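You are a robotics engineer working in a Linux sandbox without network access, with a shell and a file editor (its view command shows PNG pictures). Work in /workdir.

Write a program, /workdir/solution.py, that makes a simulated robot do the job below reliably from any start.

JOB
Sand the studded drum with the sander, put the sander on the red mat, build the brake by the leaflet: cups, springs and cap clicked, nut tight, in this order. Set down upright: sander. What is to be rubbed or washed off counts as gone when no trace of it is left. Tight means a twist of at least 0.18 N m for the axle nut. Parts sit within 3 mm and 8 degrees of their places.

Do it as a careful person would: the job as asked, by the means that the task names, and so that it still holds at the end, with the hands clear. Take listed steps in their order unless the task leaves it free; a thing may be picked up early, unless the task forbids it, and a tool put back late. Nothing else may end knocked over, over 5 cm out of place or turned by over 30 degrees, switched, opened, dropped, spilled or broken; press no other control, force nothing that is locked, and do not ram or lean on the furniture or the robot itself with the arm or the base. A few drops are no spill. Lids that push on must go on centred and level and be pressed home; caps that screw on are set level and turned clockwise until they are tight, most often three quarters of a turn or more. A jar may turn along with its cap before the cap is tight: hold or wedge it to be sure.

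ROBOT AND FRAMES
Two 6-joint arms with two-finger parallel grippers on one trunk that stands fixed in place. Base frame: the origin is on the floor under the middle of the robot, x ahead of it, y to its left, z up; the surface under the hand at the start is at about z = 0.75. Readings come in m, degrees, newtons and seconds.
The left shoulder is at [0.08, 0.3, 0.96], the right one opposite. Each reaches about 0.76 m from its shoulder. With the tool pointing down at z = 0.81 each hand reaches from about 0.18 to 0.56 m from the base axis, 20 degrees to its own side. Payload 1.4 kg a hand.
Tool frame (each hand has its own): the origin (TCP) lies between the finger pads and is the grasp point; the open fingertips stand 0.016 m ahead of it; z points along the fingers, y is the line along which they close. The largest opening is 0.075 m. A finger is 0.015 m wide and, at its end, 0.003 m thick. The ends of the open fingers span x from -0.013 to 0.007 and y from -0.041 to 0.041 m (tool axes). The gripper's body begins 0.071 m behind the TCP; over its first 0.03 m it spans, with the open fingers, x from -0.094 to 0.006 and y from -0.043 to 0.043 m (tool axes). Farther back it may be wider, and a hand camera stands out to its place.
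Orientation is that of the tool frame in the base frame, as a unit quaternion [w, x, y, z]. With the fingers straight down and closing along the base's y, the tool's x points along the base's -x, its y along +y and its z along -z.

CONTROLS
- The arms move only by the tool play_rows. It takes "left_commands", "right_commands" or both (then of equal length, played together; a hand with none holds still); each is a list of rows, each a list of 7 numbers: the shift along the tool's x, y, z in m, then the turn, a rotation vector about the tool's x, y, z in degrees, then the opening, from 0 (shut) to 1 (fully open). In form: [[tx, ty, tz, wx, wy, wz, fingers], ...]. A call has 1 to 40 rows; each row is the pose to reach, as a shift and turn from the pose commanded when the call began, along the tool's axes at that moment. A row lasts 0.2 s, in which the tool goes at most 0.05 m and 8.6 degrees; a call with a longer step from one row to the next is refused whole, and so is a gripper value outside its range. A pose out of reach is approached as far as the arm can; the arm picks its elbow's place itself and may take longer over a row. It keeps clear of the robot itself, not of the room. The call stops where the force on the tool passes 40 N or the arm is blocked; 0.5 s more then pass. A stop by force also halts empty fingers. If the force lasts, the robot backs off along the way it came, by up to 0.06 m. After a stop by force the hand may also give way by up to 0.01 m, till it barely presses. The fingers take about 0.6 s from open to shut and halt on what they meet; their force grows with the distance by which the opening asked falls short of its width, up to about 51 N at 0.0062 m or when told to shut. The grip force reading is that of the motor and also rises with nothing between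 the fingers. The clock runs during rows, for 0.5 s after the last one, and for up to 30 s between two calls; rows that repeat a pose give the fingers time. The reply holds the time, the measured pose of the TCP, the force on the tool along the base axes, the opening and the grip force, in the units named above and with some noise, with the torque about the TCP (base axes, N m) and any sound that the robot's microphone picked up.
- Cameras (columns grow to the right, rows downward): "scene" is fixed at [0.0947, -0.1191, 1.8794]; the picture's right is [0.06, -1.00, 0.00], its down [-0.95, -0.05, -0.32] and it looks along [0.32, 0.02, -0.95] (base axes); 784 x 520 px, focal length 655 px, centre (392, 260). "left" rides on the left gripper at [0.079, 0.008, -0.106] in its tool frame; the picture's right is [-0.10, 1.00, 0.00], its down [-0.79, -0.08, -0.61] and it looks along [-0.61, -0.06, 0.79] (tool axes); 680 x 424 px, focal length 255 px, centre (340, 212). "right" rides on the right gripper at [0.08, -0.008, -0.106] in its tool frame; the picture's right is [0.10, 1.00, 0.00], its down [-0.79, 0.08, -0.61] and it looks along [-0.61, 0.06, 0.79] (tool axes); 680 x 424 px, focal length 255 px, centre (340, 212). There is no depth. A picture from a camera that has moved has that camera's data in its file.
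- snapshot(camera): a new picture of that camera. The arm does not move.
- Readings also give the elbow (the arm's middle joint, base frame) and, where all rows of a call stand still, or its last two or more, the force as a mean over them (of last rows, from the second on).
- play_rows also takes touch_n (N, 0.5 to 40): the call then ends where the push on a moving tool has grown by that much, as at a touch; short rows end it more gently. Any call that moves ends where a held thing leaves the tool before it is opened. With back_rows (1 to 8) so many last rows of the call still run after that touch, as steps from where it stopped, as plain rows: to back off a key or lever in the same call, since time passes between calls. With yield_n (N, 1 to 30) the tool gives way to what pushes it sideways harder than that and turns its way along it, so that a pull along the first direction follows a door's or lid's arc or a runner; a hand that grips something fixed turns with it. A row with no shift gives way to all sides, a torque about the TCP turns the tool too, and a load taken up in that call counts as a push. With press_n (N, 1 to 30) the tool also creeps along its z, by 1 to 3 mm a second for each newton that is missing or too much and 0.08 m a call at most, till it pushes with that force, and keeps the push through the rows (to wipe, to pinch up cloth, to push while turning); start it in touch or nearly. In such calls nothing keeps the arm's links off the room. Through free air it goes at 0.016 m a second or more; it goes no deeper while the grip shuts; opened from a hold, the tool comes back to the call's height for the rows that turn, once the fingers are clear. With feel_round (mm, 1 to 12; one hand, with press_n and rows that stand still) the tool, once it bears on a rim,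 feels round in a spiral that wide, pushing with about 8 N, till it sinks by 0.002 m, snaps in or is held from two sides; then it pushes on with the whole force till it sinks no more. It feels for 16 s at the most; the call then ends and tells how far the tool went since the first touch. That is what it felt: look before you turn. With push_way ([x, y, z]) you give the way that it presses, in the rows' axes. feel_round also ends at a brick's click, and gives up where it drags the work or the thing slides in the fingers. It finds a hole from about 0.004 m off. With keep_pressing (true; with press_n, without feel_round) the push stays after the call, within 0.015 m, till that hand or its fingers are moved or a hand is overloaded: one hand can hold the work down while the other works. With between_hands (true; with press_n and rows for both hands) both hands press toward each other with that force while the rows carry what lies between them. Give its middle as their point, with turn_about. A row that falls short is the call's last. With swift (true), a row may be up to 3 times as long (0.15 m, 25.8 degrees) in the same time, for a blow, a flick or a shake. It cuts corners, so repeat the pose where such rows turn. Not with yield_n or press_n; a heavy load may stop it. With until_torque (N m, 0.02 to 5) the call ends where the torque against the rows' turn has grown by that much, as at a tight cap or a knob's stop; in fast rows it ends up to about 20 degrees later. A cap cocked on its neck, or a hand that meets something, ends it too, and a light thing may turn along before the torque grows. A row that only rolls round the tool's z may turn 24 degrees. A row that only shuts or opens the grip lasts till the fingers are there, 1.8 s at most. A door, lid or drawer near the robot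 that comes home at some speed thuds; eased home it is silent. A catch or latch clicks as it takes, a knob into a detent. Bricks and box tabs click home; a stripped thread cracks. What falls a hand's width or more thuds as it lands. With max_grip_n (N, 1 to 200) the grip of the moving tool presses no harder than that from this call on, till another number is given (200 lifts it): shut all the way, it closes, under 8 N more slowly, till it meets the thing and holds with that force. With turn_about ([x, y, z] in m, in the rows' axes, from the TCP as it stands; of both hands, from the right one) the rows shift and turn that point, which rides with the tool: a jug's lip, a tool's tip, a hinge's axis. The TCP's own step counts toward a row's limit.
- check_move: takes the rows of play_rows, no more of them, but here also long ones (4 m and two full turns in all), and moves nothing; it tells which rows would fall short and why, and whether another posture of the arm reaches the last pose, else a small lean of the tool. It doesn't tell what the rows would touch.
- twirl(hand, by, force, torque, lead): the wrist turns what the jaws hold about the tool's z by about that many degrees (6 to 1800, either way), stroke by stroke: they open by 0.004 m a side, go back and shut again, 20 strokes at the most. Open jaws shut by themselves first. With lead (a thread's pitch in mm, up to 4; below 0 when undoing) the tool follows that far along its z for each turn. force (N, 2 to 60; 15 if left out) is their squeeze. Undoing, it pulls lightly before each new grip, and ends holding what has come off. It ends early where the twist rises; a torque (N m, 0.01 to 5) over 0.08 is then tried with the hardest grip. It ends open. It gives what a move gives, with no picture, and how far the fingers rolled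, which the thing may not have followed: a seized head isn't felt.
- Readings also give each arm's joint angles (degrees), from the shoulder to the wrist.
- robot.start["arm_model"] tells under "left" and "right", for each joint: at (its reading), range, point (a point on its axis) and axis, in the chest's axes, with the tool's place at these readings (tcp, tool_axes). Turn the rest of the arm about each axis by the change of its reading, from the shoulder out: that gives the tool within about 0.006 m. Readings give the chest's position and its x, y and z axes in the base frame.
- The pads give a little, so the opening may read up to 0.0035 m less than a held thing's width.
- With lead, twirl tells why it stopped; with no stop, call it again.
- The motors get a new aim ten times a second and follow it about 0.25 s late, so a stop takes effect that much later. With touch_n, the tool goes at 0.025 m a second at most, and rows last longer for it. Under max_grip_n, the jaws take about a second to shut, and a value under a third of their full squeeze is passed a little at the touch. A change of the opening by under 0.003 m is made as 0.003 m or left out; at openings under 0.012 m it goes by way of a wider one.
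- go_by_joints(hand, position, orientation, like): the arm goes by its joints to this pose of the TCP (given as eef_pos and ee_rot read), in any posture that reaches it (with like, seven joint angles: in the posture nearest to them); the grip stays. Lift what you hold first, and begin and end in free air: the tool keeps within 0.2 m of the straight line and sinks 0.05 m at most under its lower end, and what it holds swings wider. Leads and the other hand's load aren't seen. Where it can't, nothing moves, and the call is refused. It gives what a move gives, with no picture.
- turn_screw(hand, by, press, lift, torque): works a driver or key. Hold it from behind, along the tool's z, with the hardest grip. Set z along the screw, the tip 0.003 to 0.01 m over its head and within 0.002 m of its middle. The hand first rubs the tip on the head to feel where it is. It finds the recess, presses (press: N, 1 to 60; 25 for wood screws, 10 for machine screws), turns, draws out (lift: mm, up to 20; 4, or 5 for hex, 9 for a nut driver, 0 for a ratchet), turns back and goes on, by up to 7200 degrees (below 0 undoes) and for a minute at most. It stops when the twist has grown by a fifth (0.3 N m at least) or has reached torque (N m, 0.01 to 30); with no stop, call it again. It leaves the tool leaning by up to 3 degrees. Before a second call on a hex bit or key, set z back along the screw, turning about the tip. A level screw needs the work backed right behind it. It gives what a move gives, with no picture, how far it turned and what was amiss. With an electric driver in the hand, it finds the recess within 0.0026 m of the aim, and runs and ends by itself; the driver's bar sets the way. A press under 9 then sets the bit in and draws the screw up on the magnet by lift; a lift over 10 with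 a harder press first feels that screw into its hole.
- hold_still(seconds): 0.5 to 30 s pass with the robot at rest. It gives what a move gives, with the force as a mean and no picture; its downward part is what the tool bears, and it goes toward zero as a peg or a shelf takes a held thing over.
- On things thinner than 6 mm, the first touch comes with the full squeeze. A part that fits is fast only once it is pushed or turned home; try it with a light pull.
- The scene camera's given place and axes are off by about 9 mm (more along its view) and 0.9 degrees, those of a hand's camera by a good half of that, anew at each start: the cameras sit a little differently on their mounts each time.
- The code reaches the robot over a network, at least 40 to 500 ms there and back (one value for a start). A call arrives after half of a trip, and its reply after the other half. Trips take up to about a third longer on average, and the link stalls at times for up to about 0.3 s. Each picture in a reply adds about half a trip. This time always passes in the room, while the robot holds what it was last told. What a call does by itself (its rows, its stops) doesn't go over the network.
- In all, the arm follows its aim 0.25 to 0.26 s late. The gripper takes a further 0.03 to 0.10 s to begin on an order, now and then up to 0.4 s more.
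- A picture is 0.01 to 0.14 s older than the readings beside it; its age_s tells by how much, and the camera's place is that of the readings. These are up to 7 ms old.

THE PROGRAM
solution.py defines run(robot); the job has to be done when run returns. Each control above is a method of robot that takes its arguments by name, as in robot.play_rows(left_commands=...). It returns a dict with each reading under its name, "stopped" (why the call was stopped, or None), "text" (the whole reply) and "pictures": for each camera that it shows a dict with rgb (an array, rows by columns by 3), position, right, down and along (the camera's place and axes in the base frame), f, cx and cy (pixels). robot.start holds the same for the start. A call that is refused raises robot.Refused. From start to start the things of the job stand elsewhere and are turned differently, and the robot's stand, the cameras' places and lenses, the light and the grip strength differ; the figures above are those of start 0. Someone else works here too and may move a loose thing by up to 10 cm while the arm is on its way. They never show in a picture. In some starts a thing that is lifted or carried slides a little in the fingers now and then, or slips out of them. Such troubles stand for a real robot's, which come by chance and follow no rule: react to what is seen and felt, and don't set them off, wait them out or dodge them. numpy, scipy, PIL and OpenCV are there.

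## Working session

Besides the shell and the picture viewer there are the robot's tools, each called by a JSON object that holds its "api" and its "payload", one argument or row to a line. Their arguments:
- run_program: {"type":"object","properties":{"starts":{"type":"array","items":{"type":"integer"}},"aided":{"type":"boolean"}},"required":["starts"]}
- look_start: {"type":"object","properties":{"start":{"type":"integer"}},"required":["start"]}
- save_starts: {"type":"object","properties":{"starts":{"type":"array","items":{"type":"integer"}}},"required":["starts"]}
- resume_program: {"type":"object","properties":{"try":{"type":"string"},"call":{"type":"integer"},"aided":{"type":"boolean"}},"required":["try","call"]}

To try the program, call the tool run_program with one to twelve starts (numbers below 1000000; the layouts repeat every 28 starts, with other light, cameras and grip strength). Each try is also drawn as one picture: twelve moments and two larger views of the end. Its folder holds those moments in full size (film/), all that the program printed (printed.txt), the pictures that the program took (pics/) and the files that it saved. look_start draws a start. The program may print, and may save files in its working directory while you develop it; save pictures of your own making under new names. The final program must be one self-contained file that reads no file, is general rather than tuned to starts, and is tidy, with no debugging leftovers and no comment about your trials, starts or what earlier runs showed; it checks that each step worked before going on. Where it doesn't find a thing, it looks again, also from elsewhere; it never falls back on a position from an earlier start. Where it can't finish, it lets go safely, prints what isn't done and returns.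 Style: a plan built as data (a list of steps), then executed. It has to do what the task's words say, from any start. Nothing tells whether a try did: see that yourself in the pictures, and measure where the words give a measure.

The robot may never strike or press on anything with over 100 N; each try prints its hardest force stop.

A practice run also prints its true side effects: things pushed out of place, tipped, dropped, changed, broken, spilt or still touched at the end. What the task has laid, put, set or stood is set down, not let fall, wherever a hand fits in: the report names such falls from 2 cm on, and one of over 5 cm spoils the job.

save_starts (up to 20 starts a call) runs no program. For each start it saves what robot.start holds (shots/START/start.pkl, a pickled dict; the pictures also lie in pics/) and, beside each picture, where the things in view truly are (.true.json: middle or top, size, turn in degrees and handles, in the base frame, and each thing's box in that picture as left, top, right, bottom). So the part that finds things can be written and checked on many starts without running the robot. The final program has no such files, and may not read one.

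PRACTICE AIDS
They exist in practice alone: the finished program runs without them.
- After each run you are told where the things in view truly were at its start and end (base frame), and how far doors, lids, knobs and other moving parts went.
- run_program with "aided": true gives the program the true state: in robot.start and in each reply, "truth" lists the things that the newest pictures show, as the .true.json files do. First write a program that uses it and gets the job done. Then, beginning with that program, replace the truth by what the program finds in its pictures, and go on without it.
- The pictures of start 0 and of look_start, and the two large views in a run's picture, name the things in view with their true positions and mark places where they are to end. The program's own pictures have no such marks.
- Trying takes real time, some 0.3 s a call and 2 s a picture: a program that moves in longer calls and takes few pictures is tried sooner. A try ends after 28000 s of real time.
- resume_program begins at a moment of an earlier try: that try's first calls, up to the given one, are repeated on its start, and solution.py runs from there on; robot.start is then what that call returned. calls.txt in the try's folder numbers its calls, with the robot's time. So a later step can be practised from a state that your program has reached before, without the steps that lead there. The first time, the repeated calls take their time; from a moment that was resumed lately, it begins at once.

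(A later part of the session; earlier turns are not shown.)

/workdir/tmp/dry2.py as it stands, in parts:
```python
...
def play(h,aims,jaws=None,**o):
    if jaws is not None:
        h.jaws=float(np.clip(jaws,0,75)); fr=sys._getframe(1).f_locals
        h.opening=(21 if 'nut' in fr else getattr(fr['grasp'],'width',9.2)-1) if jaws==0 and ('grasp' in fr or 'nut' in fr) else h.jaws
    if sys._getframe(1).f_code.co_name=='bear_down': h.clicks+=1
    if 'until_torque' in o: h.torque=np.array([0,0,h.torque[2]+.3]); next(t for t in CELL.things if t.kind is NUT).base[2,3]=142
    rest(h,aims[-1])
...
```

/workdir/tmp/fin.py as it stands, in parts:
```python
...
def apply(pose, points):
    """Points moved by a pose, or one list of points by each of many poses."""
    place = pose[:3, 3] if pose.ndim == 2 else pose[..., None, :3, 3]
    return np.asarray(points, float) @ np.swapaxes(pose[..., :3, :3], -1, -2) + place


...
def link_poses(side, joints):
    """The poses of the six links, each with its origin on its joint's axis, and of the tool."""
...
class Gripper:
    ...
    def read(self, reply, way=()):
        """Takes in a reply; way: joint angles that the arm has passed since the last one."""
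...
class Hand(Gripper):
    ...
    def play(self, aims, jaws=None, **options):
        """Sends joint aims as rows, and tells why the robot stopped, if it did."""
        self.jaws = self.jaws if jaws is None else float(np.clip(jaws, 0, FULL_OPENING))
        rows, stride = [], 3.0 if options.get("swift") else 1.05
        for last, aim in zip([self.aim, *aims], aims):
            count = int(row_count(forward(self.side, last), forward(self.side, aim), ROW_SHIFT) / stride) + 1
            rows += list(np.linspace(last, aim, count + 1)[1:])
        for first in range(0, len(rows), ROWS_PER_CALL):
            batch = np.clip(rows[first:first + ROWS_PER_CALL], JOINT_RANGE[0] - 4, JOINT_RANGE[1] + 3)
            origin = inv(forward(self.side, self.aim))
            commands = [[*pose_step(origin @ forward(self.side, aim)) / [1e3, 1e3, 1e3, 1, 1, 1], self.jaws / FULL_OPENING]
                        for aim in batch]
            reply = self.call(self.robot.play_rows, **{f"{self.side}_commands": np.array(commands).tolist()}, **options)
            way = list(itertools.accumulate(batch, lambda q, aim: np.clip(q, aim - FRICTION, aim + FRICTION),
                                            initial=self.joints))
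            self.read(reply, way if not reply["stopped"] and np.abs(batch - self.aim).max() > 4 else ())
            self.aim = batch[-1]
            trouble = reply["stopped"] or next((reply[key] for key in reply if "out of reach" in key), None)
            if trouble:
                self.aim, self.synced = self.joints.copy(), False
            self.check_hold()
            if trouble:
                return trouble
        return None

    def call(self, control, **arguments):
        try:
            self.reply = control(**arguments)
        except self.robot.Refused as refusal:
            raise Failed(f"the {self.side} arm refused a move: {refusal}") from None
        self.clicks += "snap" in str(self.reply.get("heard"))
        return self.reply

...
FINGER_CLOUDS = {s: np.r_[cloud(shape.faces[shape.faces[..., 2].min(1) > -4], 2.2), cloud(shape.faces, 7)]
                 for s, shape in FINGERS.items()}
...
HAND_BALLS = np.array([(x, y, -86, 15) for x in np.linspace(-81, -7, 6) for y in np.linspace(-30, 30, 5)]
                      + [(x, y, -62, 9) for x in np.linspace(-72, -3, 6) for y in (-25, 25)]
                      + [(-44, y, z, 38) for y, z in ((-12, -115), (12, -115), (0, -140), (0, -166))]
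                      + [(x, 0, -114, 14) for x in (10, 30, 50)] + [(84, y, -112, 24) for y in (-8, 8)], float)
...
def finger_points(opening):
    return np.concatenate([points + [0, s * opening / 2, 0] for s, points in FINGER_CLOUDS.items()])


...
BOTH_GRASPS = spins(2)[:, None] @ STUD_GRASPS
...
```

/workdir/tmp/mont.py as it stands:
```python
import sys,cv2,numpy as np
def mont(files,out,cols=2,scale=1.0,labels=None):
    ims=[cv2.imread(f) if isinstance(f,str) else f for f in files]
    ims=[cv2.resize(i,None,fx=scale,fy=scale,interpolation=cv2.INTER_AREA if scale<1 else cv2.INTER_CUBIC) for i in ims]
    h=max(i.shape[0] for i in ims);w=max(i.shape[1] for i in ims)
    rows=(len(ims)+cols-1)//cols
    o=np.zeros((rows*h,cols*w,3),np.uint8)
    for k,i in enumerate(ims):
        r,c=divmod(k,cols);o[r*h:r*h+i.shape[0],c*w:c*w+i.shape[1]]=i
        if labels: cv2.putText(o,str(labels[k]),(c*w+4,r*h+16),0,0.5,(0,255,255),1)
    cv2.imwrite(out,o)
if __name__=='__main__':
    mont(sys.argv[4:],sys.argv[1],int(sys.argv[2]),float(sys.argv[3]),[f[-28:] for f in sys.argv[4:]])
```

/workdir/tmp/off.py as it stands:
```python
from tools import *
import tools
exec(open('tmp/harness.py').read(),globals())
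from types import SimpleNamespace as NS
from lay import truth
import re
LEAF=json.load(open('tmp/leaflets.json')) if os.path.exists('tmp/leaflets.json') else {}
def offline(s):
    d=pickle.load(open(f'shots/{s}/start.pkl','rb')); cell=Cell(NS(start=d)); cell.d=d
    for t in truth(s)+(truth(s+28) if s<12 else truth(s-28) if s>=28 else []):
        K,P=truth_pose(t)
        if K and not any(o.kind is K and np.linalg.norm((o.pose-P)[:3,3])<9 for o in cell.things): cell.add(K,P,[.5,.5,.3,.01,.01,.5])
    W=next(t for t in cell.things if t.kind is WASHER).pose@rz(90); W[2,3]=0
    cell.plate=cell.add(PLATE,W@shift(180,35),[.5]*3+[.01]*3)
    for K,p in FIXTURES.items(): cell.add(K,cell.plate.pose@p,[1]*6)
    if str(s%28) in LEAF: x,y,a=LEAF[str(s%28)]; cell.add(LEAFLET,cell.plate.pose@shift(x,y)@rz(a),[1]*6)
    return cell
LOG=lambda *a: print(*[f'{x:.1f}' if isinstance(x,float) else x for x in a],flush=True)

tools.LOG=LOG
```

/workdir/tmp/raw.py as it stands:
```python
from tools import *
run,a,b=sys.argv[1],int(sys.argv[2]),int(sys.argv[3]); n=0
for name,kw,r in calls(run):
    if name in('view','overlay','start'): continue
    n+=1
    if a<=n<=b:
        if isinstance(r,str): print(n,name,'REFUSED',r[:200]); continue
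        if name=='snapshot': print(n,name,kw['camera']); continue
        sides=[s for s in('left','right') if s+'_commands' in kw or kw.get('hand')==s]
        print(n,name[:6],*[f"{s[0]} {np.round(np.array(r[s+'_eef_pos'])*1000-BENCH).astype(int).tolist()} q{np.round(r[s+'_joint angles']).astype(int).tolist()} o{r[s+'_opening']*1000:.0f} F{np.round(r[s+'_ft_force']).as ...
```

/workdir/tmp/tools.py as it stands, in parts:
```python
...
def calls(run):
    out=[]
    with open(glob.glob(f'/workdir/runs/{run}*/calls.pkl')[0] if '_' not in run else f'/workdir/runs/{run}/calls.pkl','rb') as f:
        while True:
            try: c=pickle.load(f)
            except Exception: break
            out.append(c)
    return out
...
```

```bash
cd /workdir; cat src/d_kin.py; cat tmp/harness.py; cat tmp/run17.py
```

```text
# ---------------------------------------------------------------------------------------------
# The arms' kinematics. Joints: base, shoulder, elbow, wrist pitch, wrist swing, roll.
# ---------------------------------------------------------------------------------------------

SIDES = {"left": 1, "right": -1}
UPPER_ARM, FOREARM, FOREARM_BEND, WRIST = 264.0, 252.3, 13.78, 74.0
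TCP_FROM_WRIST = np.array([44.0, 0.0, 166.4])
LINK_MASSES = {1: (1.2, (0, 0, 132)), 2: (0.8, (0, 0, 130)), 3: (0.4, (-20, 0, 50)), 4: (0.4, (0, 0, 20)),
               5: (0.7, (10, 0, 80))}


def shoulder(side):
    return np.array([60.0, 300.0 * SIDES[side], 210.0])


def link_poses(side, joints):
    """The poses of the six links, each with its origin on its joint's axis, and of the tool."""
    s, joints = SIDES[side], np.moveaxis(joints, -1, 0)
    steps = (shift(*shoulder(side)) @ rz(-s * joints[0]), shift(20) @ ry(joints[1]),
             shift(z=UPPER_ARM) @ ry(joints[2] - FOREARM_BEND), shift(z=FOREARM) @ ry(joints[3] + FOREARM_BEND),
             shift(z=WRIST) @ rx(s * (90 - joints[4])), rz(-s * joints[5]), shift(*TCP_FROM_WRIST))
    return list(itertools.accumulate(steps, np.matmul))


def forward(side, joints):
    return link_poses(side, joints)[-1]


def inverse(side, pose):
    """The joint angles for one or many poses of the tool, elbow up; NaN where the arm is too short."""
    s = SIDES[side]
    x, y, z = np.moveaxis(pose[..., :3, 3] - pose[..., :3, :3] @ TCP_FROM_WRIST - shoulder(side), -1, 0)
    base = angle_of(x, y)
    local = rz(-base) @ pose
    pitch = angle_of(local[..., 2, 2], local[..., 0, 2]) % 360
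    local = ry(-pitch) @ local
    swing = angle_of(local[..., 2, 2], -local[..., 1, 2])
    local = rx(-swing) @ local
    roll = angle_of(local[..., 0, 0], local[..., 1, 0])
    out = np.hypot(x, y) - 20 - WRIST * np.sin(np.radians(pitch))
    up = z - WRIST * np.cos(np.radians(pitch))
    cosine = (out ** 2 + up ** 2 - UPPER_ARM ** 2 - FOREARM ** 2) / (2 * UPPER_ARM * FOREARM)
    bend = np.arccos(np.where(np.abs(cosine) <= 1, cosine, np.nan))
    upper = angle_of(up, out) - angle_of(UPPER_ARM + FOREARM * cosine, FOREARM * np.sin(bend))
    elbow = np.degrees(bend) + FOREARM_BEND
    return np.stack([-s * base, upper, elbow, pitch - upper - elbow, 90 - s * swing, -s * roll], -1)


def screws(side, links):
    """Columns: the motion, in the base's axes, for one degree of each joint."""
    s = SIDES[side]
    axes = np.array([link[:3, k] * sign for link, k, sign in zip(links, (2, 1, 1, 1, 0, 2), (-s, 1, 1, 1, -s, -s))])
    return np.c_[np.radians(np.cross([link[:3, 3] for link in links[:6]], axes)), axes].T


def joint_torques(side, joints, force, point, torque=(0.0, 0.0, 0.0)):
    """What a force (N) at a point of the tool and a torque (N m) come to at the joints."""
    moment = np.cross(point, force) / 1000 + torque
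    return screws(side, link_poses(side, joints)).T @ np.r_[np.degrees(force) / 1000, moment]


def weight_torques(side, joints):
    links = link_poses(side, joints)
    motions, torques = screws(side, links), np.zeros(6)
    for k, (mass, centre) in LINK_MASSES.items():
        force = -9.81 * mass * UP
        torques[:k + 1] += motions[:, :k + 1].T @ np.r_[np.degrees(force), np.cross(apply(links[k], centre), force)] / 1000
    return torques


from types import SimpleNamespace as NS
import pickle as _pk, time as _time, traceback as _tb
np.set_printoptions(precision=2,suppress=True,linewidth=200)
class Rec:
    """logs all calls"""
    def __init__(s,robot):
        s._r=robot; s.start=robot.start; s.Refused=robot.Refused; s.f=open('calls.pkl','wb'); s.n=0; s.truth=robot.start.get('truth'); s.note('start',{},robot.start)
    def note(s,name,kw,r=None):
        if isinstance(r,dict) and r.get('pictures'):
            r=dict(r); r['pictures']={k:{**{a:b for a,b in v.items() if a!='rgb'},'png':cv2.imencode('.png',v['rgb'])[1]} for k,v in r['pictures'].items()}
        _pk.dump((name,kw,r),s.f); s.f.flush()
    def __getattr__(s,name):
        fn=getattr(s._r,name)
        def call(**kw):
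            s.n+=1
            try: r=fn(**kw)
            except s.Refused as e: s.note(name,kw,str(e)); raise
            s.note(name,kw,r)
            if r.get('truth'): s.truth=r['truth']
            if r.get('heard'): LOG('HEARD',r['heard'])
            return r
        return call
TRUTH=True
_DBG=dict(n=0,robot=None,pics=True)
def LOG(*a):
    print(f"[{_DBG['robot'].n}]",*[f'{x:.1f}' if isinstance(x,float) else x.round(1) if isinstance(x,np.ndarray) else x for x in a],file=_DBG['log'],flush=True)
def DEBUG(cell,hand,pic,things,fit,good):
    n=_DBG['robot'].n
    LOG('look',hand.side[0],*[f'{t.kind.name}:{s:.2f}/{c}' for t,s,c in zip(things,fit.scores,fit.counts)],f'f{min(fit.scores[-2:]):.2f} s{fit.surprise:.1f}','' if good else 'BAD')
    eye=inv(hand.camera(fit.mean)[0]); items=[(s.shape,eye@s.frame(fit.mean)[0]) for s in [t.sight for t in things]+hand.sights]
    faces=np.concatenate([apply(p,s.faces) for s,p in items]); px=[]
    for s,p in items[:len(things)]:
        P=apply(p,s.points[s.edges(inv(p)[:3,3])]); P=P[P[:,2]>10]; px.append(pic.project(P[~hidden(P,faces,2.5)]))
    if TRUTH: LOG('   T',*[(t['name'][:6],(np.array(t['centre'])*1000-BENCH).astype(int).tolist(),t['yaw'],t['tilt']) for t in _DBG['robot'].truth or [] if 'centre' in t and any(th.kind.name.split()[-1] in t['name'] and np.linalg.norm(np.array(t['centre'])*1000-BENCH-apply(th.pose,th.kind.middle))<30 for th in things if th.kind is not PLATE)])
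    _DBG['robot'].note('overlay',dict(n=n,px=px,good=good,side=hand.side,names=[t.kind.name for t in things]))
def WHERE(): return ' '.join(f'{f.name}:{f.lineno}' for f in _tb.extract_tb(__import__('sys').exc_info()[2])[2:])
def TT(th):
    if not TRUTH: return ''
    c=apply(th.pose,th.kind.middle); L=[(np.linalg.norm(np.array(t['centre'])*1000-BENCH-c),t) for t in _DBG['robot'].truth or [] if 'centre' in t and th.kind.name.split()[-1] in t['name']]
    if not L: return ''
    t=min(L,key=lambda a:a[0])[1]; return f"T{(np.array(t['centre'])*1000-BENCH).round().astype(int).tolist()}/{t['yaw']:.0f}/{t['tilt']}"
def start_dev(robot):
    robot=Rec(robot); _DBG['robot']=robot; _DBG['log']=open('log.txt','w'); return robot
def truth_pose(t):
    key='centre' if 'centre' in t else 'top'; p=np.array(t[key])*1000-BENCH; n=t['name']; T=shift(p[0],p[1],0)@rz(t['yaw'])
    if n=='relined shoe':
        T=shift(z=14)@T@rx(t['tilt'])@rz(90)@shift(.8,39,0)
        return (LEFT_SHOE,T@rx(180)) if t['tilt']>90 else (RIGHT_SHOE,T)
    if n=='return spring': return SPRING,(shift(z=16.2)@T if t['tilt']<30 else shift(z=5.3)@T@shift(y=-3.8)@rx(72))
    K={'hold-down cup':CUP,'wheel bearing':BEARING,'spacer tube':SPACER,'axle washer':WASHER,'axle nut':NUT,'dust cap':CAP,'sander':SANDER,'studded drum':DRUM,'wheel cylinder':CYLINDER,'red mat':MAT}.get(n)
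    return K,(shift(z=12)@T if K is WASHER else T)
def save_state(cell,name):
    r=cell.robot
    for h in cell.hands+[cell.watcher]: h.robot=None
    cell.robot=None
    class P(_pk.Pickler):
        def persistent_id(s,o):
            if isinstance(o,Seat): return ('S',next(k for k,s in enumerate(PLAN) if s.seat is o))
            if isinstance(o,Grasp):
                for k,v in list(globals().items()):
                    if isinstance(v,Kind) and k.isupper():
                        for i,g in enumerate(v.grasps):
                            if g is o: return ('G',k,i)
            if isinstance(o,Kind): return ('K',next(k for k,v in globals().items() if v is o and k.isupper()))
            if isinstance(o,type) and o.__name__ in globals() and globals()[o.__name__] is o and o.__module__==Kind.__module__: return ('K',o.__name__)
    with open(f'state_{r.n+_DBG["n"]}.pkl','wb') as f: P(f).dump(cell)
    cell.robot=r
    for h in cell.hands+[cell.watcher]: h.robot=r
    LOG('saved',name,r.n+_DBG['n'])
def load_state(robot,path):
    class U(_pk.Unpickler):
        def persistent_load(s,p): return PLAN[p[1]].seat if p[0]=='S' else globals()[p[1]].grasps[p[2]] if p[0]=='G' else globals()[p[1]]
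    cell=U(open(path,'rb')).load(); cell.robot=robot
    if not hasattr(cell,'lost'): cell.lost=set()
    if not hasattr(cell,'watcher'): cell.watcher=Watcher(NS(start=_pk.load(open('/workdir/shots/'+path.split('_start')[1].split('/')[0]+'/start.pkl','rb'))),cell.belief)
    for h in cell.hands+[cell.watcher]: h.robot=robot
    return cell
def first(cell,K): return next(t for t in cell.things if t.kind is K and t.holder is None)
def check_found(cell,T):
    o=[]
    for th in cell.things:
        c=[(np.linalg.norm(apply(th.pose,K.middle)-apply(q,K.middle)),min(np.linalg.norm(pose_step(inv(th.pose@u)@q)[3:]) for u in K.turns)) for K,q in map(truth_pose,T) if K is th.kind]
        if c: d,a=min(c); o.append(f'{d:.0f}' if d<12 and a<15 else f'{th.kind.name}!{d:.0f}/{a:.0f}')
    W=truth_pose(next(t for t in T if t['name']=='axle washer'))[1]@rz(90)@shift(180,35,-12)
    LOG('CHECK',pose_step(inv(W)@cell.plate.pose)[[0,1,5]],*o)
def run(robot):
    import glob
    robot=start_dev(robot); T=list(robot.truth or []); V0=View.__init__
    def wrapped(f):
        def g(s): p=f(s); T.extend(robot.truth or []); return p
        return g
    Hand.snapshot=wrapped(Hand.snapshot); Watcher.snapshot=wrapped(Watcher.snapshot)
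    def vi(s,p,eye,hiders,doubt=.5): V0(s,p,eye,hiders,doubt); robot.note('view',dict(eye=eye,hiders=hiders.astype(np.float32),doubt=doubt))
    View.__init__=vi
    if robot.start['clock']>0:
        def gap(c):
            r=max((h.reply for h in c.hands),key=lambda r:r['clock']); return sum(np.abs(np.subtract(r[k],robot.start[k])).sum() for k in ('left_eef_pos','right_eef_pos'))+abs(r['clock']-robot.start['clock'])/300
        cell,n=min(((load_state(robot,glob.glob(f'/workdir/runs/{a}*/state_{n}.pkl')[0]),n) for a,n in RESUME),key=lambda c:gap(c[0])); _DBG['n']=n; LOG('resumed',n,f'{gap(cell):.3f}')
    else: cell=Cell(robot); cell.step=0
    try:
        for k in range(cell.step,UPTO+1):
            LOG('STEP',k,PLAN[k].words,'t',cell.hands[0].reply['clock'] if hasattr(cell.hands[0],'reply') else 0,'cpu',_time.process_time())
            carry_out(cell,PLAN[k]); cell.step=k+1; save_state(cell,f'before {k+1}')
            if k==0 and T: check_found(cell,T)
        cell.park_all(); LOG('END ok')
    except Failed as e: LOG('END failed',k,e)
    except Exception: LOG('END crash',_tb.format_exc()[-900:])
```

```bash
cd /workdir; python tmp/raw.py 067_start40 615 632 | cut -c1-260; tmp/lg 067_40 595 632 . 200
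```

```text
615 play_r r [467, -220, 80] q[-2, 36, 0, 98, 41, 44, -81] o20 F[0, -1, 3]  
616 play_r r [464, -220, 80] q[-2, 36, 0, 98, 42, 44, -81] o20 F[0, 0, 4]  
617 play_r r [468, -220, 80] q[-2, 36, 0, 98, 41, 44, -81] o20 F[3, -2, 3]  
618 play_r r [466, -220, 79] q[-2, 35, 0, 98, 41, 43, -81] o9 F[2, -2, 4]  
619 snapshot left
620 snapshot right
621 snapshot scene
622 go_by_ l [440, -149, 107] q[49, 43, 0, 90, -6, 85, -5] o9 F[-2, 4, -4] [49.0, 41.0, 0.0, 87.0, -10.0, 85.0, -5.0] 
623 go_by_ r [466, -221, 80] q[-2, 35, 0, 98, 42, 43, -81] o9 F[-3, 3, -3] [-2.0, 35.0, 0.0, 97.0, 42.0, 39.0, -82.0] 
624 go_by_joints REFUSED it found no way there; nothing moved
625 play_r l [439, -149, 105] q[49, 43, 0, 90, -6, 85, -5] o9 F[2, -2, -2]  stopped in row 2 (left hand): the arm was blocked; the commanded pose is now the measured one
626 go_by_ l [439, -148, 105] q[49, 43, 0, 90, -6, 85, -5] o9 F[1, -2, -1] [49.0, 43.0, 0.0, 90.0, -6.0, 85.0, -5.0] 
627 go_by_ r [466, -222, 80] q[-2, 35, 0, 98, 42, 43, -81] o9 F[1, 0, 0] [-2.0, 35.0, 0.0, 98.0, 41.0, 43.0, -81.0] 
628 play_r l [439, -148, 105] q[49, 43, 0, 90, -6, 85, -5] o19 F[0, 1, -1]  
629 play_r r [467, -222, 80] q[-2, 35, 0, 98, 41, 43, -81] o19 F[0, 0, 0]  
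630 play_r l [440, -148, 148] q[49, 39, 0, 85, 2, 85, -5] o19 F[0, 1, -1]  
631 play_r r [465, -222, 123] q[-2, 31, 0, 94, 49, 44, -81] o19 F[0, 0, -2]  
632 play_r l [442, -150, 151] q[49, 39, 0, 85, 2, 85, -5] o19 F[0, 0, -1]  
[595] look r drum:0.66/469 f0.77 s2.5 
[595] carry plan 4.8 [-35.6 -245.9 -0.1] 59.7 [21 16] 50
[596] moved r 23 0.8 2.3
[597] moved l 37 0.8 8.6
[598] look l drum:0.59/360 f0.80 s3.2 
[600] look l drum:0.51/311 f0.78 s4.0 
[605] stud [-1.1 -0.6 0.3 -0.2 -0.4 -0 ] 9.2
[606] moved r 24 0.5 3.1
[607] look r drum:0.62/360 f0.53 s2.5 
[609] look r drum:0.60/313 f0.34 s2.9 
[618] stud [-1.7 -0.7 0.4 0.1 -0.5 -0.1] 9.2
[619] look l drum:0.53/183 f0.63 s3.5 
[620] look r drum:0.58/211 f0.70 s2.0 
[621] look s drum:0.78/125 f0.78 s2.5 
[623] y [-34.9 -247.4 0 0.5 -0.4 59.2] [-35.3 -247 -0.3 0.8 -0.5 58.5] (5,[-3,5,-3],89) (5,[-3,3,-3],98) T[461,-177,48]/-31/0
[631] FAILED lower the drum over the shoes the drum is not where it should be fit_drum:2920 bear:2225 step:2180
```

```bash
cd /workdir; cat tmp/tools.py | head -40; cat tmp/t3.py | head -40
```

```text
import sys,json,glob,pickle,os,time
import numpy as np,cv2
sys.path.insert(0,'/workdir/tmp')
from mont import mont
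np.set_printoptions(precision=2,suppress=True,linewidth=200)
G={}
for f in sorted(glob.glob('/workdir/src/[a-z]_*.py')): exec(compile(open(f).read(),f,'exec'),globals())
def load(f):
    c=json.load(open(f.replace('.png','.json'))); c['rgb']=cv2.imread(f)[...,::-1]; p=Picture(c); p.file=f; return p
def overlay(pic,items,zoom=3,crop=None,flip=True,margin=20,col=None,vis=True):
    """items: list of (shape,pose in camera)"""
    faces=[apply(p,s.faces) for s,p in items]
    px=[]
    for k,(s,p) in enumerate(items):
        i=s.edges(inv(p)[:3,3]); P=apply(p,s.points[i]); P=P[P[:,2]>10]
        if vis: P=P[~hidden(P,np.concatenate(faces),2.5)]
        px.append(pic.project(P))
    if crop is None:
        a=px[0] if len(px[0]) else np.array([[340,212.]]); crop=[*(np.maximum(a.min(0)-margin,0)).astype(int),*np.minimum(a.max(0)+margin,pic.size).astype(int)]
    x0,y0,x1,y1=crop
    if x1<=x0+2 or y1<=y0+2: x0,y0,x1,y1=0,0,*pic.size
    im=cv2.resize(pic.rgb[y0:y1,x0:x1,::-1],None,fx=zoom,fy=zoom,interpolation=cv2.INTER_CUBIC)
    cols=[(0,255,0),(255,0,255),(255,255,0),(0,200,255),(255,100,0)]
    for k,a in enumerate(px):
        for q in a: cv2.circle(im,tuple((((q-[x0,y0]+0.5)*zoom-0.5)*16).round().astype(int).tolist()),10 if zoom<5 else 16,cols[k%5],-1,cv2.LINE_AA,4)
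    return np.ascontiguousarray(im[::-1,::-1]) if flip else im
def finger_blind(pic,side):
    g=cv2.GaussianBlur(pic.rgb,(0,0),1).astype(int)
    m=np.zeros(g.shape[:2],np.uint8)
    for poly in ([[270,175],[282,200],[280,424],[100,424],[110,310]],[[412,165],[398,190],[400,424],[580,424],[580,300]]):
        poly=np.array(poly)
        if side=='right': poly[:,0]=679-poly[:,0]
        cv2.fillPoly(m,[poly],1)
    m[310:]=1
    pic.blind=m
def read_pose(r,side):
    q=r[side+'_ee_rot']; T=np.eye(4); T[:3,:3]=Rotation.from_quat([*q[1:],q[0]]).as_matrix(); T[:3,3]=np.array(r[side+'_eef_pos'])*1000-BENCH; return T
def snaps(run,tag=None):
    L=pickle.load(open(f'runs/{run}/log.pkl','rb')); out=[]; last=L[0]['r']
    for l in L:
from vw import *
import pickle as pk
def state(run,n):
    class U(pk.Unpickler):
        def persistent_load(s,p): return PLAN[p[1]].seat if p[0]=='S' else globals()[p[1]].grasps[0] if p[0]=='G' else globals()[p[1]]
        def find_class(s,m,n): return globals()[n] if n in globals() and not m.startswith('numpy') and isinstance(globals()[n],type) else super().find_class(m,n)
    return U(open(f'runs/{run}/state_{n}.pkl','rb')).load()
if __name__=='__main__':
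  V,tr=views('061_start14',36,43); t0=time.time(); P=shift(551.7,123.2)
  S=Search(P,WORK_AREA,V,[NS(kind=PLATE,pose=P)]); m,k,p=S.find([LEAFLET]); print(m,pose_step(inv(P)@p),S.last,time.time()-t0)
  for run,st,a,b,place in (('061_start6',399,439,447,(0,0,0)),('061_start21',406,539,548,(577,117,0)),('061_start25',355,580,588,(569,172,0))):
    cell=state(run,st); V,tr=views(run,a,b); t0=time.time()
    sp=[t for t in cell.things if t.kind is SPRING]; 
    T=[(p[:3,3].round(),) for k,p in tr if k is SPRING]
    if not any(place): place=[q[0] for q in T if q[0][2]<30][0]*[1,1,0]
    others=[t for t in cell.things if t.kind is not SPRING]+[max(sp,key=lambda t:-min(np.linalg.norm(t.pose[:2,3]-q[0][:2]) for q in T))]
    m,k,p=Search(cell.plate.pose,WORK_AREA,V,others).find([SPRING]); print(run,len(V),m,p[:3,3],time.time()-t0)
    R=Rummage(np.array(place),V,others,'spring'); m,k,p=R.find([SPRING]); print(m,apply(p,k.middle),heading(p[:,0]),lean(p),R.last,T,time.time()-t0)
```

```bash
cd /workdir; cat > tmp/ref.py <<'E'
from tools import *
globals().update(G)
def balls(side,q):
    L=link_poses(side,q); el,wr,sw=(l[:3,3] for l in L[2:5])
    c=np.r_[apply(L[-1],HAND_BALLS[:,:3]),np.linspace(el,wr,8),[sw],apply(L[-1],finger_points(10)[::8])]
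    return c,np.r_[HAND_BALLS[:,3],[42]*9,np.zeros(len(finger_points(10)[::8]))]
def gap(ql,qr):
    a,ra=balls('left',ql); b,rb=balls('right',qr); D=np.linalg.norm(a[:,None]-b,axis=2)-ra[:,None]-rb; i,j=np.unravel_index(D.argmin(),D.shape); return D.min(),i,j
for run in sorted(os.listdir('runs')):
    if not run[:3].isdigit() or int(run[:3])<55 or not os.path.exists(f'runs/{run}/calls.pkl'): continue
    last=None; ok=[]; bad=[]; n=0
    try:
      for name,kw,r in calls(run):
        if name in('view','overlay'): continue
        n+=name!='start'
        if name=='go_by_joints' and last is not None:
            q={s:np.delete(last[s+'_joint angles'],2) for s in('left','right')}; q0=q[kw['hand']]; q[kw['hand']]=np.delete(kw['like'],2)
            if np.linalg.norm(np.subtract(last['left_eef_pos'],last['right_eef_pos']))<.2 or isinstance(r,str):
                g=gap(q['left'],q['right'])
                (bad if isinstance(r,str) else ok).append((round(g[0]),n,kw['hand'][0],int(g[1]),int(g[2]),q0.round().astype(int).tolist(),q[kw['hand']].round().astype(int).tolist(),r[:25] if isinstance(r,str) else ''))
        if isinstance(r,dict) and 'left_joint angles' in r: last=r
    except Exception as e: print(run,e)
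    if ok or bad: print(run,len(ok),min(ok)[:5] if ok else '','BAD',len(bad),*bad[:2])
E
OMP_NUM_THREADS=1 python tmp/ref.py 2>&1 | cut -c1-330
```

```text
059_start0 116 (33, 830, 'r', 61, 88) BAD 0
060_start1 116 (41, 1049, 'l', 205, 60) BAD 0
061_start24 400 (30, 1324, 'l', 154, 31) BAD 1 (29, 1326, 'l', 205, 31, [16, 32, 70, 37, 44, -39], [21, 23, 72, 23, 41, -33], 'it found no way there; no')
061_start27 112 (48, 777, 'r', 205, 87) BAD 0
065_start24 192 (43, 253, 'l', 205, 110) BAD 0
067_start30 35 (25, 1354, 'l', 138, 183) BAD 48 (31, 926, 'r', 0, 31, [8, 15, 128, 7, 56, -52], [8, 13, 127, 0, 51, -52], 'it found no way there; no') (30, 929, 'r', 0, 104, [8, 15, 128, 7, 55, -52], [8, 12, 127, -2, 50, -51], 'it found no way there; no')
067_start32 140 (33, 795, 'l', 164, 200) BAD 0
067_start33 120 (32, 683, 'r', 185, 88) BAD 0
067_start38 122 (39, 855, 'l', 205, 30) BAD 0
067_start40 56 (20, 622, 'l', 138, 31) BAD 14 (13, 624, 'l', 205, 2, [49, 43, 90, -6, 85, -5], [49, 39, 87, -15, 85, -5], 'it found no way there; no') (14, 672, 'l', 205, 2, [48, 43, 90, -6, 84, -6], [49, 39, 87, -15, 84, -5], 'it found no way there; no')
067_start43 109 (14, 658, 'r', 2, 127) BAD 5 (34, 616, 'r', 110, 127, [14, 18, 130, -9, 58, -31], [14, 15, 127, -17, 55, -31], 'it found no way there; no') (29, 619, 'r', 31, 127, [14, 18, 130, -9, 57, -31], [14, 10, 124, -11, 55, -32], 'it found no way there; no')
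```

```bash
cd /workdir; cat > tmp/ref.py <<'E'
from tools import *
globals().update(G)
FP=np.r_[FINGER_CLOUDS[1][::3]+[0,5,0],FINGER_CLOUDS[-1][::3]-[0,5,0]]
def balls(side,q):
    L=link_poses(side,q); el,wr,sw=(l[:3,3] for l in L[2:5])
    c=np.r_[apply(L[-1],HAND_BALLS[:,:3]),np.linspace(el,wr,8),[sw],apply(L[-1],FP)]
    return c,np.r_[HAND_BALLS[:,3],[42]*9,np.zeros(len(FP))]
def gap(ql,qr):
    a,ra=balls('left',ql); b,rb=balls('right',qr); D=np.linalg.norm(a[:,None]-b,axis=2)-ra[:,None]-rb; i,j=np.unravel_index(D.argmin(),D.shape); return D.min(),i,j
rows=[]
for run in ['061_start24','065_start24','067_start30','067_start32','067_start33','067_start40','067_start43','060_start1','067_start38']:
    last=None; n=0; aim={}
    for name,kw,r in calls(run):
        if name in('view','overlay'): continue
        n+=name!='start'
        if name=='go_by_joints' and last is not None:
            h=kw['hand']; o='left' if h=='right' else 'right'
            q={s:np.delete(last[s+'_joint angles'],2) for s in('left','right')}; new=np.delete(kw['like'],2)
            if np.linalg.norm(np.subtract(last['left_eef_pos'],last['right_eef_pos']))<.2 and o in aim:
                g1=gap(**{'q'+h[0]:new,'q'+o[0]:q[o]}); g2=gap(**{'q'+h[0]:new,'q'+o[0]:aim[o]}); g0=gap(q['left'],q['right']); g3=gap(**{'q'+h[0]:aim.get(h,new),'q'+o[0]:q[o]})
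                rows.append((run[-2:],n,h[0],isinstance(r,str),round(g0[0]),round(g1[0]),round(g2[0]),round(g3[0]),int(g1[1]),int(g1[2]),int(g2[1]),int(g2[2])))
            if not isinstance(r,str): aim[h]=new
        elif name=='play_rows' and isinstance(r,dict):
            for s in('left','right'):
                if s+'_commands' in kw and (r['stopped'] or np.abs(kw[s+'_commands'])[:,:6].max()>1e-4): aim[s]=np.delete(r[s+'_joint angles'],2)
        if isinstance(r,dict) and 'left_joint angles' in r: last=r
bad=[r for r in rows if r[3]]; ok=[r for r in rows if not r[3]]
print('BAD'); [print(*r) for r in bad[::3]]
for k in(5,6): print('OK by',k); [print(*r) for r in sorted(ok,key=lambda r:r[k])[:40:3]]
E
OMP_NUM_THREADS=1 python tmp/ref.py 2>&1 | cut -c1-330; grep -h "carry plan" runs/06[0-7]*/log.txt | awk '{print $(NF-2),$(NF-1)}' | sort | uniq -c
```

```text
BAD
24 1326 l True 59 29 3 54 311 31 109 152
30 932 r True 39 33 3 40 31 85 333 420
30 997 r True 33 31 25 33 30 179 311 99
30 1005 l True 34 30 30 28 311 30 311 30
30 1057 r True 37 30 30 37 0 31 0 31
30 1066 l True 39 28 29 26 443 30 443 30
30 1211 r True 33 28 3 33 0 31 447 280
30 1217 l True 34 27 27 34 311 30 311 30
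30 1279 r True 35 29 22 35 0 31 311 84
30 1286 r True 35 26 26 35 0 31 0 31
30 1293 l True 38 26 26 41 434 30 434 30
30 1357 l True 31 19 19 26 404 30 404 30
30 1441 r True 31 23 14 31 0 31 311 106
30 1448 r True 32 20 20 32 189 239 189 239
30 1455 l True 32 18 19 37 311 30 311 30
30 1461 r True 36 21 21 36 31 99 31 99
30 1467 l True 36 24 24 37 311 30 311 30
40 714 l True 41 11 9 19 311 2 336 31
40 851 l True 41 14 12 20 311 2 373 178
40 992 l True 43 14 12 20 311 2 319 31
40 1138 l True 42 13 11 21 311 2 336 31
43 616 r True 41 31 2 33 184 109 354 106
43 624 r True 43 31 31 45 31 239 31 239
OK by 5
43 658 r False 53 14 16 36 2 109 394 239
43 644 r False 53 16 6 49 31 109 447 109
43 648 r False 54 18 8 42 31 239 307 159
40 712 l False 41 19 19 42 311 181 311 181
43 652 r False 53 19 11 41 31 239 420 135
40 941 l False 42 20 20 42 311 181 311 181
40 897 l False 42 22 22 42 425 31 425 31
40 1186 l False 43 24 24 43 425 31 425 31
30 1354 l False 33 26 26 31 265 385 265 385
30 1470 r False 29 27 32 24 0 31 30 31
43 689 r False 43 28 16 34 1 76 199 133
43 688 l False 40 29 25 32 311 72 184 239
30 1207 l False 33 30 30 33 30 3 30 3
30 928 l False 38 31 31 34 411 30 411 30
OK by 6
43 630 r False 43 35 4 46 31 239 333 99
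43 637 l False 44 45 6 49 443 31 333 92
43 636 r False 45 36 7 38 1 76 443 239
43 614 r False 42 34 9 37 0 179 311 99
43 640 l False 44 43 10 45 443 178 307 135
24 1233 l False 57 52 11 50 311 178 239 135
24 1322 l False 58 31 12 54 311 178 66 174
38 904 l False 54 49 12 55 311 390 443 159
43 633 l False 44 51 13 47 443 2 338 66
t1 1027 r False 57 40 13 65 178 239 338 99
40 758 r False 41 37 14 40 447 76 311 189
38 896 r False 60 45 14 61 178 239 311 109
24 993 l False 57 62 15 60 311 178 106 159
24 1134 l False 57 55 15 54 311 178 239 159
      2 [20 16]
     10 [20 5]
      1 [21 15]
     15 [21 16]
      9 [21 18]
      9 [22 17]
      3 [22 18]
      2 [22 19]
      3 [24 19]
```

```bash
cd /workdir; cat > tmp/ref2.py <<'E'
from tools import *
globals().update(G)
FP=np.r_[FINGER_CLOUDS[1][::3]+[0,5,0],FINGER_CLOUDS[-1][::3]-[0,5,0]]
C=np.r_[HAND_BALLS[:,:3],FP]; R=np.r_[HAND_BALLS[:,3],np.zeros(len(FP))]
def gap(A,B): return (np.linalg.norm(apply(A,C)[:,None]-apply(B,C),axis=2)-R[:,None]-R).min()
for si,sj in((0,0),(4,3),(4,1),(4,4),(3,3)):
    print(si,sj); print(np.array([[gap(BOTH_GRASPS[0,5*si+i],BOTH_GRASPS[1,5*sj+j]) for j in range(5)] for i in range(5)]).round().astype(int))
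E
OMP_NUM_THREADS=1 python tmp/ref2.py; cat tmp/dry2.py | head -70; grep -n "def pinch" -A12 src/i_kinds.py; grep -n "STUD" src/f_parts.py src/i_kinds.py | head
```

```text
0 0
[[50 61 62 62 62]
 [61 62 62 63 63]
 [62 62 63 63 63]
 [62 63 63 64 64]
 [62 63 63 64 64]]
4 3
[[33 44 54 57 58]
 [44 54 57 58 58]
 [54 57 58 58 59]
 [58 58 58 59 59]
 [58 58 59 59 60]]
4 1
[[38 48 58 58 59]
 [48 58 58 59 59]
 [58 59 59 59 60]
 [59 59 59 60 60]
 [59 60 60 60 61]]
4 4
[[50 57 58 58 59]
 [57 58 58 59 59]
 [58 58 59 59 60]
 [58 59 59 60 60]
 [59 59 60 60 61]]
3 3
[[50 58 58 59 59]
 [58 58 58 59 59]
 [58 58 59 59 60]
 [59 59 59 60 60]
 [59 59 60 60 61]]
"""kinematic dry run of the whole plan: python tmp/dry2.py starts [first step] [v]"""
from off import *
import traceback
V='v' in sys.argv; MSG=[]
def L(*a):
    if a and a[0]=='route': MSG.append(f"{a[2]:.0f}"+"'"*((len(a)-6)//2))
    if a and a[0] in('carry plan','spanner','choose'): MSG.append(f"{a[0][:2]}{a[1]:.0f}")
    if V and a[0] not in('y','sink','turn','bear','slide'): LOG(*a)
tools.LOG=L; tools.TT=lambda t:''; tools.WHERE=lambda:''
def rest(h,aim):
    q=h.joints.copy()
    for _ in range(12): q=aim-h.ahead-h.bias+h.burden(q)/STIFFNESS
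    h.joints=q; h.terms=h.error_terms(q,h.slack); h.aim=aim; h.reply={'stopped':None}
def play(h,aims,jaws=None,**o):
    if jaws is not None:
        h.jaws=float(np.clip(jaws,0,75)); fr=sys._getframe(1).f_locals
        h.opening=(21 if 'nut' in fr else getattr(fr['grasp'],'width',9.2)-1) if jaws==0 and ('grasp' in fr or 'nut' in fr) else h.jaws
    if sys._getframe(1).f_code.co_name=='bear_down': h.clicks+=1
    if 'until_torque' in o: h.torque=np.array([0,0,h.torque[2]+.3]); next(t for t in CELL.things if t.kind is NUT).base[2,3]=142
    rest(h,aims[-1])
Hand.play=play; Hand.read=lambda h,r,way=(): Gripper.read(h,r,way) if 'left_opening' in r else None; Hand.sync=lambda h:None; Hand.jump=lambda h,a: rest(h,a); Hand.snapshot=Watcher.snapshot=lambda h:None
Cell.look=lambda *a,**k: True
def rn(cell,hand,drum,angles):
    cell.n=getattr(cell,'n',0)+1; return angles[:8*(cell.n==1)]
tools.rusty_ones=rn
def dry(s,steps):
    global CELL
    CELL=cell=offline(s); cell.robot=NS(hold_still=lambda **k:{}); o=[]; t0=time.time()
    for h in cell.hands: h.go(shift(z=50)@h.pose@ry(-15))
    cell.park_all()
    for k,step in enumerate(PLAN):
        if k==0: continue
        MSG.clear()
        if V: print('--',k,step.words)
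        try:
            if k in steps:
                for att in range(4):
                    try: step.do(cell); break
                    except Lost as e:
                        MSG.append('tug'); [cell.back_off(h,40) for h in cell.hands if not h.parked]
                        if att==3: raise
                o.append(f"{k}:"+'/'.join(MSG[:1]+[m for m in MSG if m[0]>'9'])); continue
            if k>max(steps): break
        except Exception as e:
            o.append(f"{k}:FAIL({str(e)[:45]} {' '.join(f.name for f in traceback.extract_tb(e.__traceback__)[3:6])})")
            if V: traceback.print_exc()
        for h in cell.hands:
            if h.held: h.held.put(shift(0,2000),[1]*6); h.held=None
            h.stays=False; h.push=np.zeros(3); h.weight=0; h.joints=h.aim=h.joints_for(tool_pose([260,SIDES[h.side]*580,220],SIDES[h.side]*55,28)); h.parked=True
        if k==2 and any(t.kind is MAT for t in cell.things): cell.the(SANDER).put(cell.the(MAT).pose@shift(z=5),[1]*6)
        if step.seat and step.seat not in cell.fitted:
            c=[t for t in cell.things if t.kind is step.seat.kind and t not in cell.fitted.values()]
            if c: th=max(c,key=lambda t:t.pose[1,3]>1500); th.put(step.seat.poses[0].copy(),[1]*6,cell.plate); cell.fitted[step.seat]=th
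    if __name__=='__main__': print(s,*o,f'{time.time()-t0:.0f}s',__import__('resource').getrusage(0).ru_maxrss//1000,flush=True)
    return cell
if __name__=='__main__':
    for s in eval(sys.argv[1]): dry(s,eval(sys.argv[2]) if len(sys.argv)>2 else range(18))
16:def pinch(floor, pitch, depth=11.0):
17-    """The tool at a pitch, gripping the z axis `depth` ahead of the TCP, with the fingertips down to floor."""
18-    pose = ry(180 - pitch) @ shift(z=-depth)
19-    return shift(z=floor - apply(pose, FINGER_CORNERS)[:, 2].min()) @ pose
20-
21-
22-def touch(height, pitch, opening=0.0):
23-    """The tool at a pitch, with the lower edge of its fingertips at a height on the z axis."""
24-    return Grasp(shift(z=height) @ ry(180 - pitch) @ shift(*-TIP_EDGE), opening, (pitch / 30) ** 2)
25-
26-
27-TIP_EDGE = np.array([4.6, 0.0, 16.7])
28-PITCHES = (0, 10, 20, 28, 35, 42, 48, 54, 61, 66)
src/f_parts.py:51:STUD, STUD_WIDTH, STUD_ANGLES = 38.05, 9.2, (45, 135, 225, 315)
src/f_parts.py:56:    *(pin(STUD_WIDTH / 2, 66, 87.4, 0.3, GOLD).placed(rz(angle) @ shift(STUD)) for angle in STUD_ANGLES))
```

```bash
cd /workdir; tmp/e <<'E'
sub('n_drum','for pitch in (42, 48, 54, 61, 66)])','for pitch in (53, 57, 61, 66)])   # else the hands come too near each other')
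sub('n_drum','np.repeat([0, 0.05, 0.05, 0.2, 0.2], 5)','np.repeat([0, 0.05, 0.05, 0.2, 0.2], 4)')
sub('g_hand','''        except Failed:
            return self.play([aim])
''','''        except Failed:
            return self.read(self.call(self.robot.hold_still, seconds=0.5)) if self.stays else self.play([aim])
''')
E
sed -i "s/if a and a\[0\] in('carry plan','spanner','choose'): MSG.append(f\"{a\[0\]\[:2\]}{a\[1\]:.0f}\")/if a and a[0] in('carry plan','spanner','choose'): MSG.append(f\"{a[0][:2]}{a[1]:.1f}\"+(str(a[2][:2].round())+str(a[4]) if a[0][1]=='a' else ''))/" tmp/dry2.py
(OMP_NUM_THREADS=1 python tmp/dry2.py "range(0,14)" "[12]" > tmp/d1.txt 2>&1 &  OMP_NUM_THREADS=1 python tmp/dry2.py "range(14,28)" "[12]" > tmp/d2.txt 2>&1; wait); cat tmp/d1.txt tmp/d2.txt | cut -c1-220
```

```text
0 12:ca7.9[ -50. -260.][18 14]/ca7.9[ -50. -260.][18 14]/ca5.2[ -52. -262.][18 14] 6s 244
1 12:ca4.2[ -65. -215.][16 12]/ca4.2[ -65. -215.][16 12]/ca3.6[ -67. -216.][16 12] 7s 279
2 12:ca3.8[ -20. -245.][16 12]/ca3.8[ -20. -245.][16 12]/ca3.6[ -23. -246.][16 12] 11s 289
3 12:ca3.7[   5. -268.][16 15]/ca3.7[   5. -268.][16 15] 1s 289
4 12:ca5.3[ -50. -260.][19 15]/ca5.3[ -50. -260.][19 15]/ca4.5[ -47. -261.][19 15] 5s 289
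5 12:ca5.2[ -50. -215.][16 14]/ca5.2[ -50. -215.][16 14]/ca4.5[ -50. -221.][17 14] 5s 289
6 12:ca4.0[ -20. -260.][16 12]/ca4.0[ -20. -260.][16 12]/ca3.5[ -24. -261.][16 12] 8s 289
7 12:ca5.8[ -50. -215.][16 12]/ca5.8[ -50. -215.][16 12]/ca3.6[ -46. -216.][16 12] 6s 289
8 12:ca5.9[ -65. -200.][16 12]/ca5.9[ -65. -200.][16 12]/ca3.4[ -65. -202.][16 12] 7s 289
9 12:ca4.6[ -65. -230.][16 12]/ca4.6[ -65. -230.][16 12]/ca3.5[ -67. -230.][16 12] 6s 289
10 12:ca4.3[ -35. -260.][16 12]/ca4.3[ -35. -260.][16 12]/ca3.5[ -39. -261.][16 12] 9s 289
11 12:ca4.9[ -35. -230.][16 12]/ca4.9[ -35. -230.][16 12]/ca4.2[ -32. -228.][16 13] 5s 289
12 12:ca4.0[ -35. -260.][16 12]/ca4.0[ -35. -260.][16 12]/ca4.3[ -40. -257.][16 12] 12s 289
13 12:ca3.4[  -1. -290.][16 12]/ca3.4[  -1. -290.][16 12] 1s 289
14 12:ca4.4[ -35. -260.][16 13]/ca4.4[ -35. -260.][16 13]/ca3.7[ -36. -262.][16 13] 7s 250
15 12:ca4.1[ -35. -245.][16 12]/ca4.1[ -35. -245.][16 12]/ca3.4[ -32. -248.][16 12] 9s 270
16 12:ca4.1[ -50. -245.][16 12]/ca4.1[ -50. -245.][16 12]/ca3.6[ -54. -243.][16 12] 5s 270
17 12:ca6.3[-110. -185.][17 12]/ca6.3[-110. -185.][17 12]/ca3.7[-104. -189.][17 12] 5s 281
18 12:ca4.0[ -35. -260.][16 12]/ca4.0[ -35. -260.][16 12]/ca3.7[ -33. -257.][16 14] 9s 281
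19 12:ca4.7[ -35. -260.][17 14]/ca4.7[ -35. -260.][17 14]/ca5.3[ -40. -259.][17 14] 7s 281
20 12:FAIL(there is no place where both hands can lift t bring_drum_near lifting_place) 1s 281
21 12:ca4.0[ -35. -260.][16 13]/ca4.0[ -35. -260.][16 13]/ca3.7[ -34. -259.][16 13] 8s 281
22 12:FAIL(there is no place where both hands can lift t bring_drum_near lifting_place) 1s 281
23 12:ca3.9[ -20. -260.][16 12]/ca3.9[ -20. -260.][16 12]/ca3.5[ -15. -263.][16 12] 9s 281
24 12:ca3.9[ -80. -200.][16 12]/ca3.9[ -80. -200.][16 12]/ca3.5[ -78. -198.][16 12] 10s 288
25 12:ca4.4[ -35. -245.][18 15]/ca4.4[ -35. -245.][18 15]/ca3.9[ -32. -244.][18 15] 6s 288
26 12:ca5.0[ -50. -200.][16 14]/ca5.0[ -50. -200.][16 14]/ca4.2[ -52. -202.][16 14] 5s 288
27 12:ca4.8[ -65. -230.][19 15]/ca4.8[ -65. -230.][19 15]/ca4.2[ -68. -231.][19 15] 5s 288
```

```bash
cd /workdir; tmp/lg 067_42 69 400 . 170 | head -120
```

```text
[69] look s plate:0.70/812 f0.70 s0.2 
[69] shoes [[0.62,0.57],[0.65,0.67]]
[69] saved before 1 69
[69] CHECK [2.6 3.3 0.2] 4 4 4 3 4 4 3 4 4 2 5 5 2 5 3 5
[69] STEP 1 sand the drum t 180.2 cpu 37.1
[69] route sander 0.6 1 r3@[460 -97 0]:0.6 r3@[551 -264 100]:-0.0
[70] moved r 31 0.6 2.7
[71] look r sander:0.72/158 f0.70 s1.5 
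[73] look r sander:0.71/158 f0.59 s2.2 
[77] took sander right off [-0.6 -0.5 -0.6 0.4 -0.1 -0.2] opening 57.1 [-1.4 -1.6 1.3]
[79] look r sander:0.71/158 f0.71 s1.2 
[79] route sander -0.0 1 r1@[461 -93 35]:0.0 r1@[551 -264 100]:-0.0
[80] moved r 27 1.1 3.8
[81] look r drum:0.64/420 f0.80 s2.3 
[81] tint [59,48,-99,-99,69,74,70,-99] [34,35,0,0,8,36,36,0]
[82] moved r 17 1.0 2.0
[83] look r drum:0.63/382 f0.81 s1.7 
[83] tint [-99,-99,-99,56,65,78,76,82] [0,0,0,36,28,17,36,36]
[84] moved r 19 0.2 2.9
[85] look r drum:0.66/214 f0.80 s1.3 
[85] tint [-99,46,47,57,64,68,-99,-99] [0,17,36,36,36,36,0,0]
[85] rub 22.5 47.3 36 0 -15
[86] moved r 15 0.3 5.3
[87] look r drum:0.65/204 sander:0.74/158 f0.81 s2.2 
[90] rubbed None T[547,-264,48]/-1/0
[90] rub 67.5 24.5 30 10 -30
[91] moved r 9 0.5 3.2
[92] look r drum:0.49/163 sander:0.73/158 f0.81 s2.9 
[95] rubbed None T[547,-264,48]/-1/0
[95] rub 112.5 2.2 42 30 -30
[96] moved r 6 0.5 2.7
[97] look r drum:0.65/322 sander:0.72/158 f0.80 s2.0 
[100] rubbed None T[577,-272,48]/-2/0
[100] rub 157.5 3.2 54 0 -45
[101] moved r 17 0.6 6.3
[102] look r drum:0.51/266 sander:0.71/156 f0.72 s6.5 
[105] rubbed None T[577,-272,48]/-2/0
[105] rub 202.5 18.7 54 0 15
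[106] moved r 14 0.7 4.6
[107] look r drum:0.50/86 sander:0.73/159 f0.80 s5.7 
[110] rubbed None T[577,-272,48]/-2/0
[110] rub 247.5 22.1 30 20 75
[110] NARROW -1.1 [19.3 3 ]
[111] moved r 18 0.5 2.1
[112] look r drum:0.29/176 sander:0.73/158 f0.74 s4.3 BAD
[112] look r drum:0.28/183 sander:0.73/158 f0.74 s2.9 BAD
[112] look r sander:0.74/158 drum:0.26/191 f0.74 s2.3 BAD
[113] moved r 22 0.7 3.7
[114] look r drum:0.32/205 f0.79 s2.6 BAD
[114] look r drum:0.32/203 f0.79 s2.2 BAD
[114] FAILED sand the drum the drum is not where it should be sand_drum:2808 rub:1999
[117] moved r 9 0.8 2.4
[118] look r plate:0.72/237 f0.80 s2.2 
[119] moved r 13 1.2 3.1
[120] look r plate:0.70/89 f0.79 s1.6 
[121] moved r 23 0.5 1.8
[122] look s plate:0.70/812 f0.70 s0.3 
[122] again 0 drum False 1.19 [575.7 -285.4 48 ]
[123] moved r 24 0.6 3.8
[124] look r plate:0.60/703 f0.78 s1.9 
[125] moved r 24 0.6 1.5
[126] look s plate:0.69/812 f0.69 s0.3 
[126] again 1 drum False 0.82 [570.2 -284.9 48.1]
[127] moved l 13 0.9 3.0
[128] look l plate:0.00/0 f0.80 s0.4 
[129] moved l 18 0.3 2.3
[130] look l plate:0.74/590 f0.81 s1.4 
[131] moved l 7 0.8 4.4
[132] look l plate:0.74/53 f0.82 s2.5 
[133] moved l 8 0.4 3.2
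[134] look l plate:0.74/667 f0.80 s2.9 
[135] moved l 11 0.6 3.1
[136] look l plate:0.74/462 f0.73 s1.1 
[137] moved l 12 0.5 2.4
[138] look l plate:0.62/441 f0.80 s1.7 
[139] moved l 28 0.3 2.3
[140] moved r 25 1.1 5.4
[141] look r plate:0.71/132 f0.82 s1.8 
[142] moved r 7 0.5 2.8
[143] look r plate:0.69/247 f0.73 s1.0 
[144] moved r 17 0.6 3.7
[145] look r plate:0.74/117 f0.80 s1.5 
[146] moved r 23 0.5 5.3
[147] look s plate:0.69/812 f0.69 s0.2 
[147] again 2 drum False 0.78 [577.1 -283.2 48 ]
[148] moved r 25 0.5 2.8
[149] look r plate:0.65/284 f0.80 s1.3 
[150] moved r 25 0.5 3.1
[151] look s plate:0.69/812 f0.69 s0.1 
[151] again 3 drum False 0.79 [572.9 -285.1 48 ]
[151] FAILED sand the drum the drum is nowhere to be seen find_again:2704
[151] END failed 1 the drum is nowhere to be seen
```

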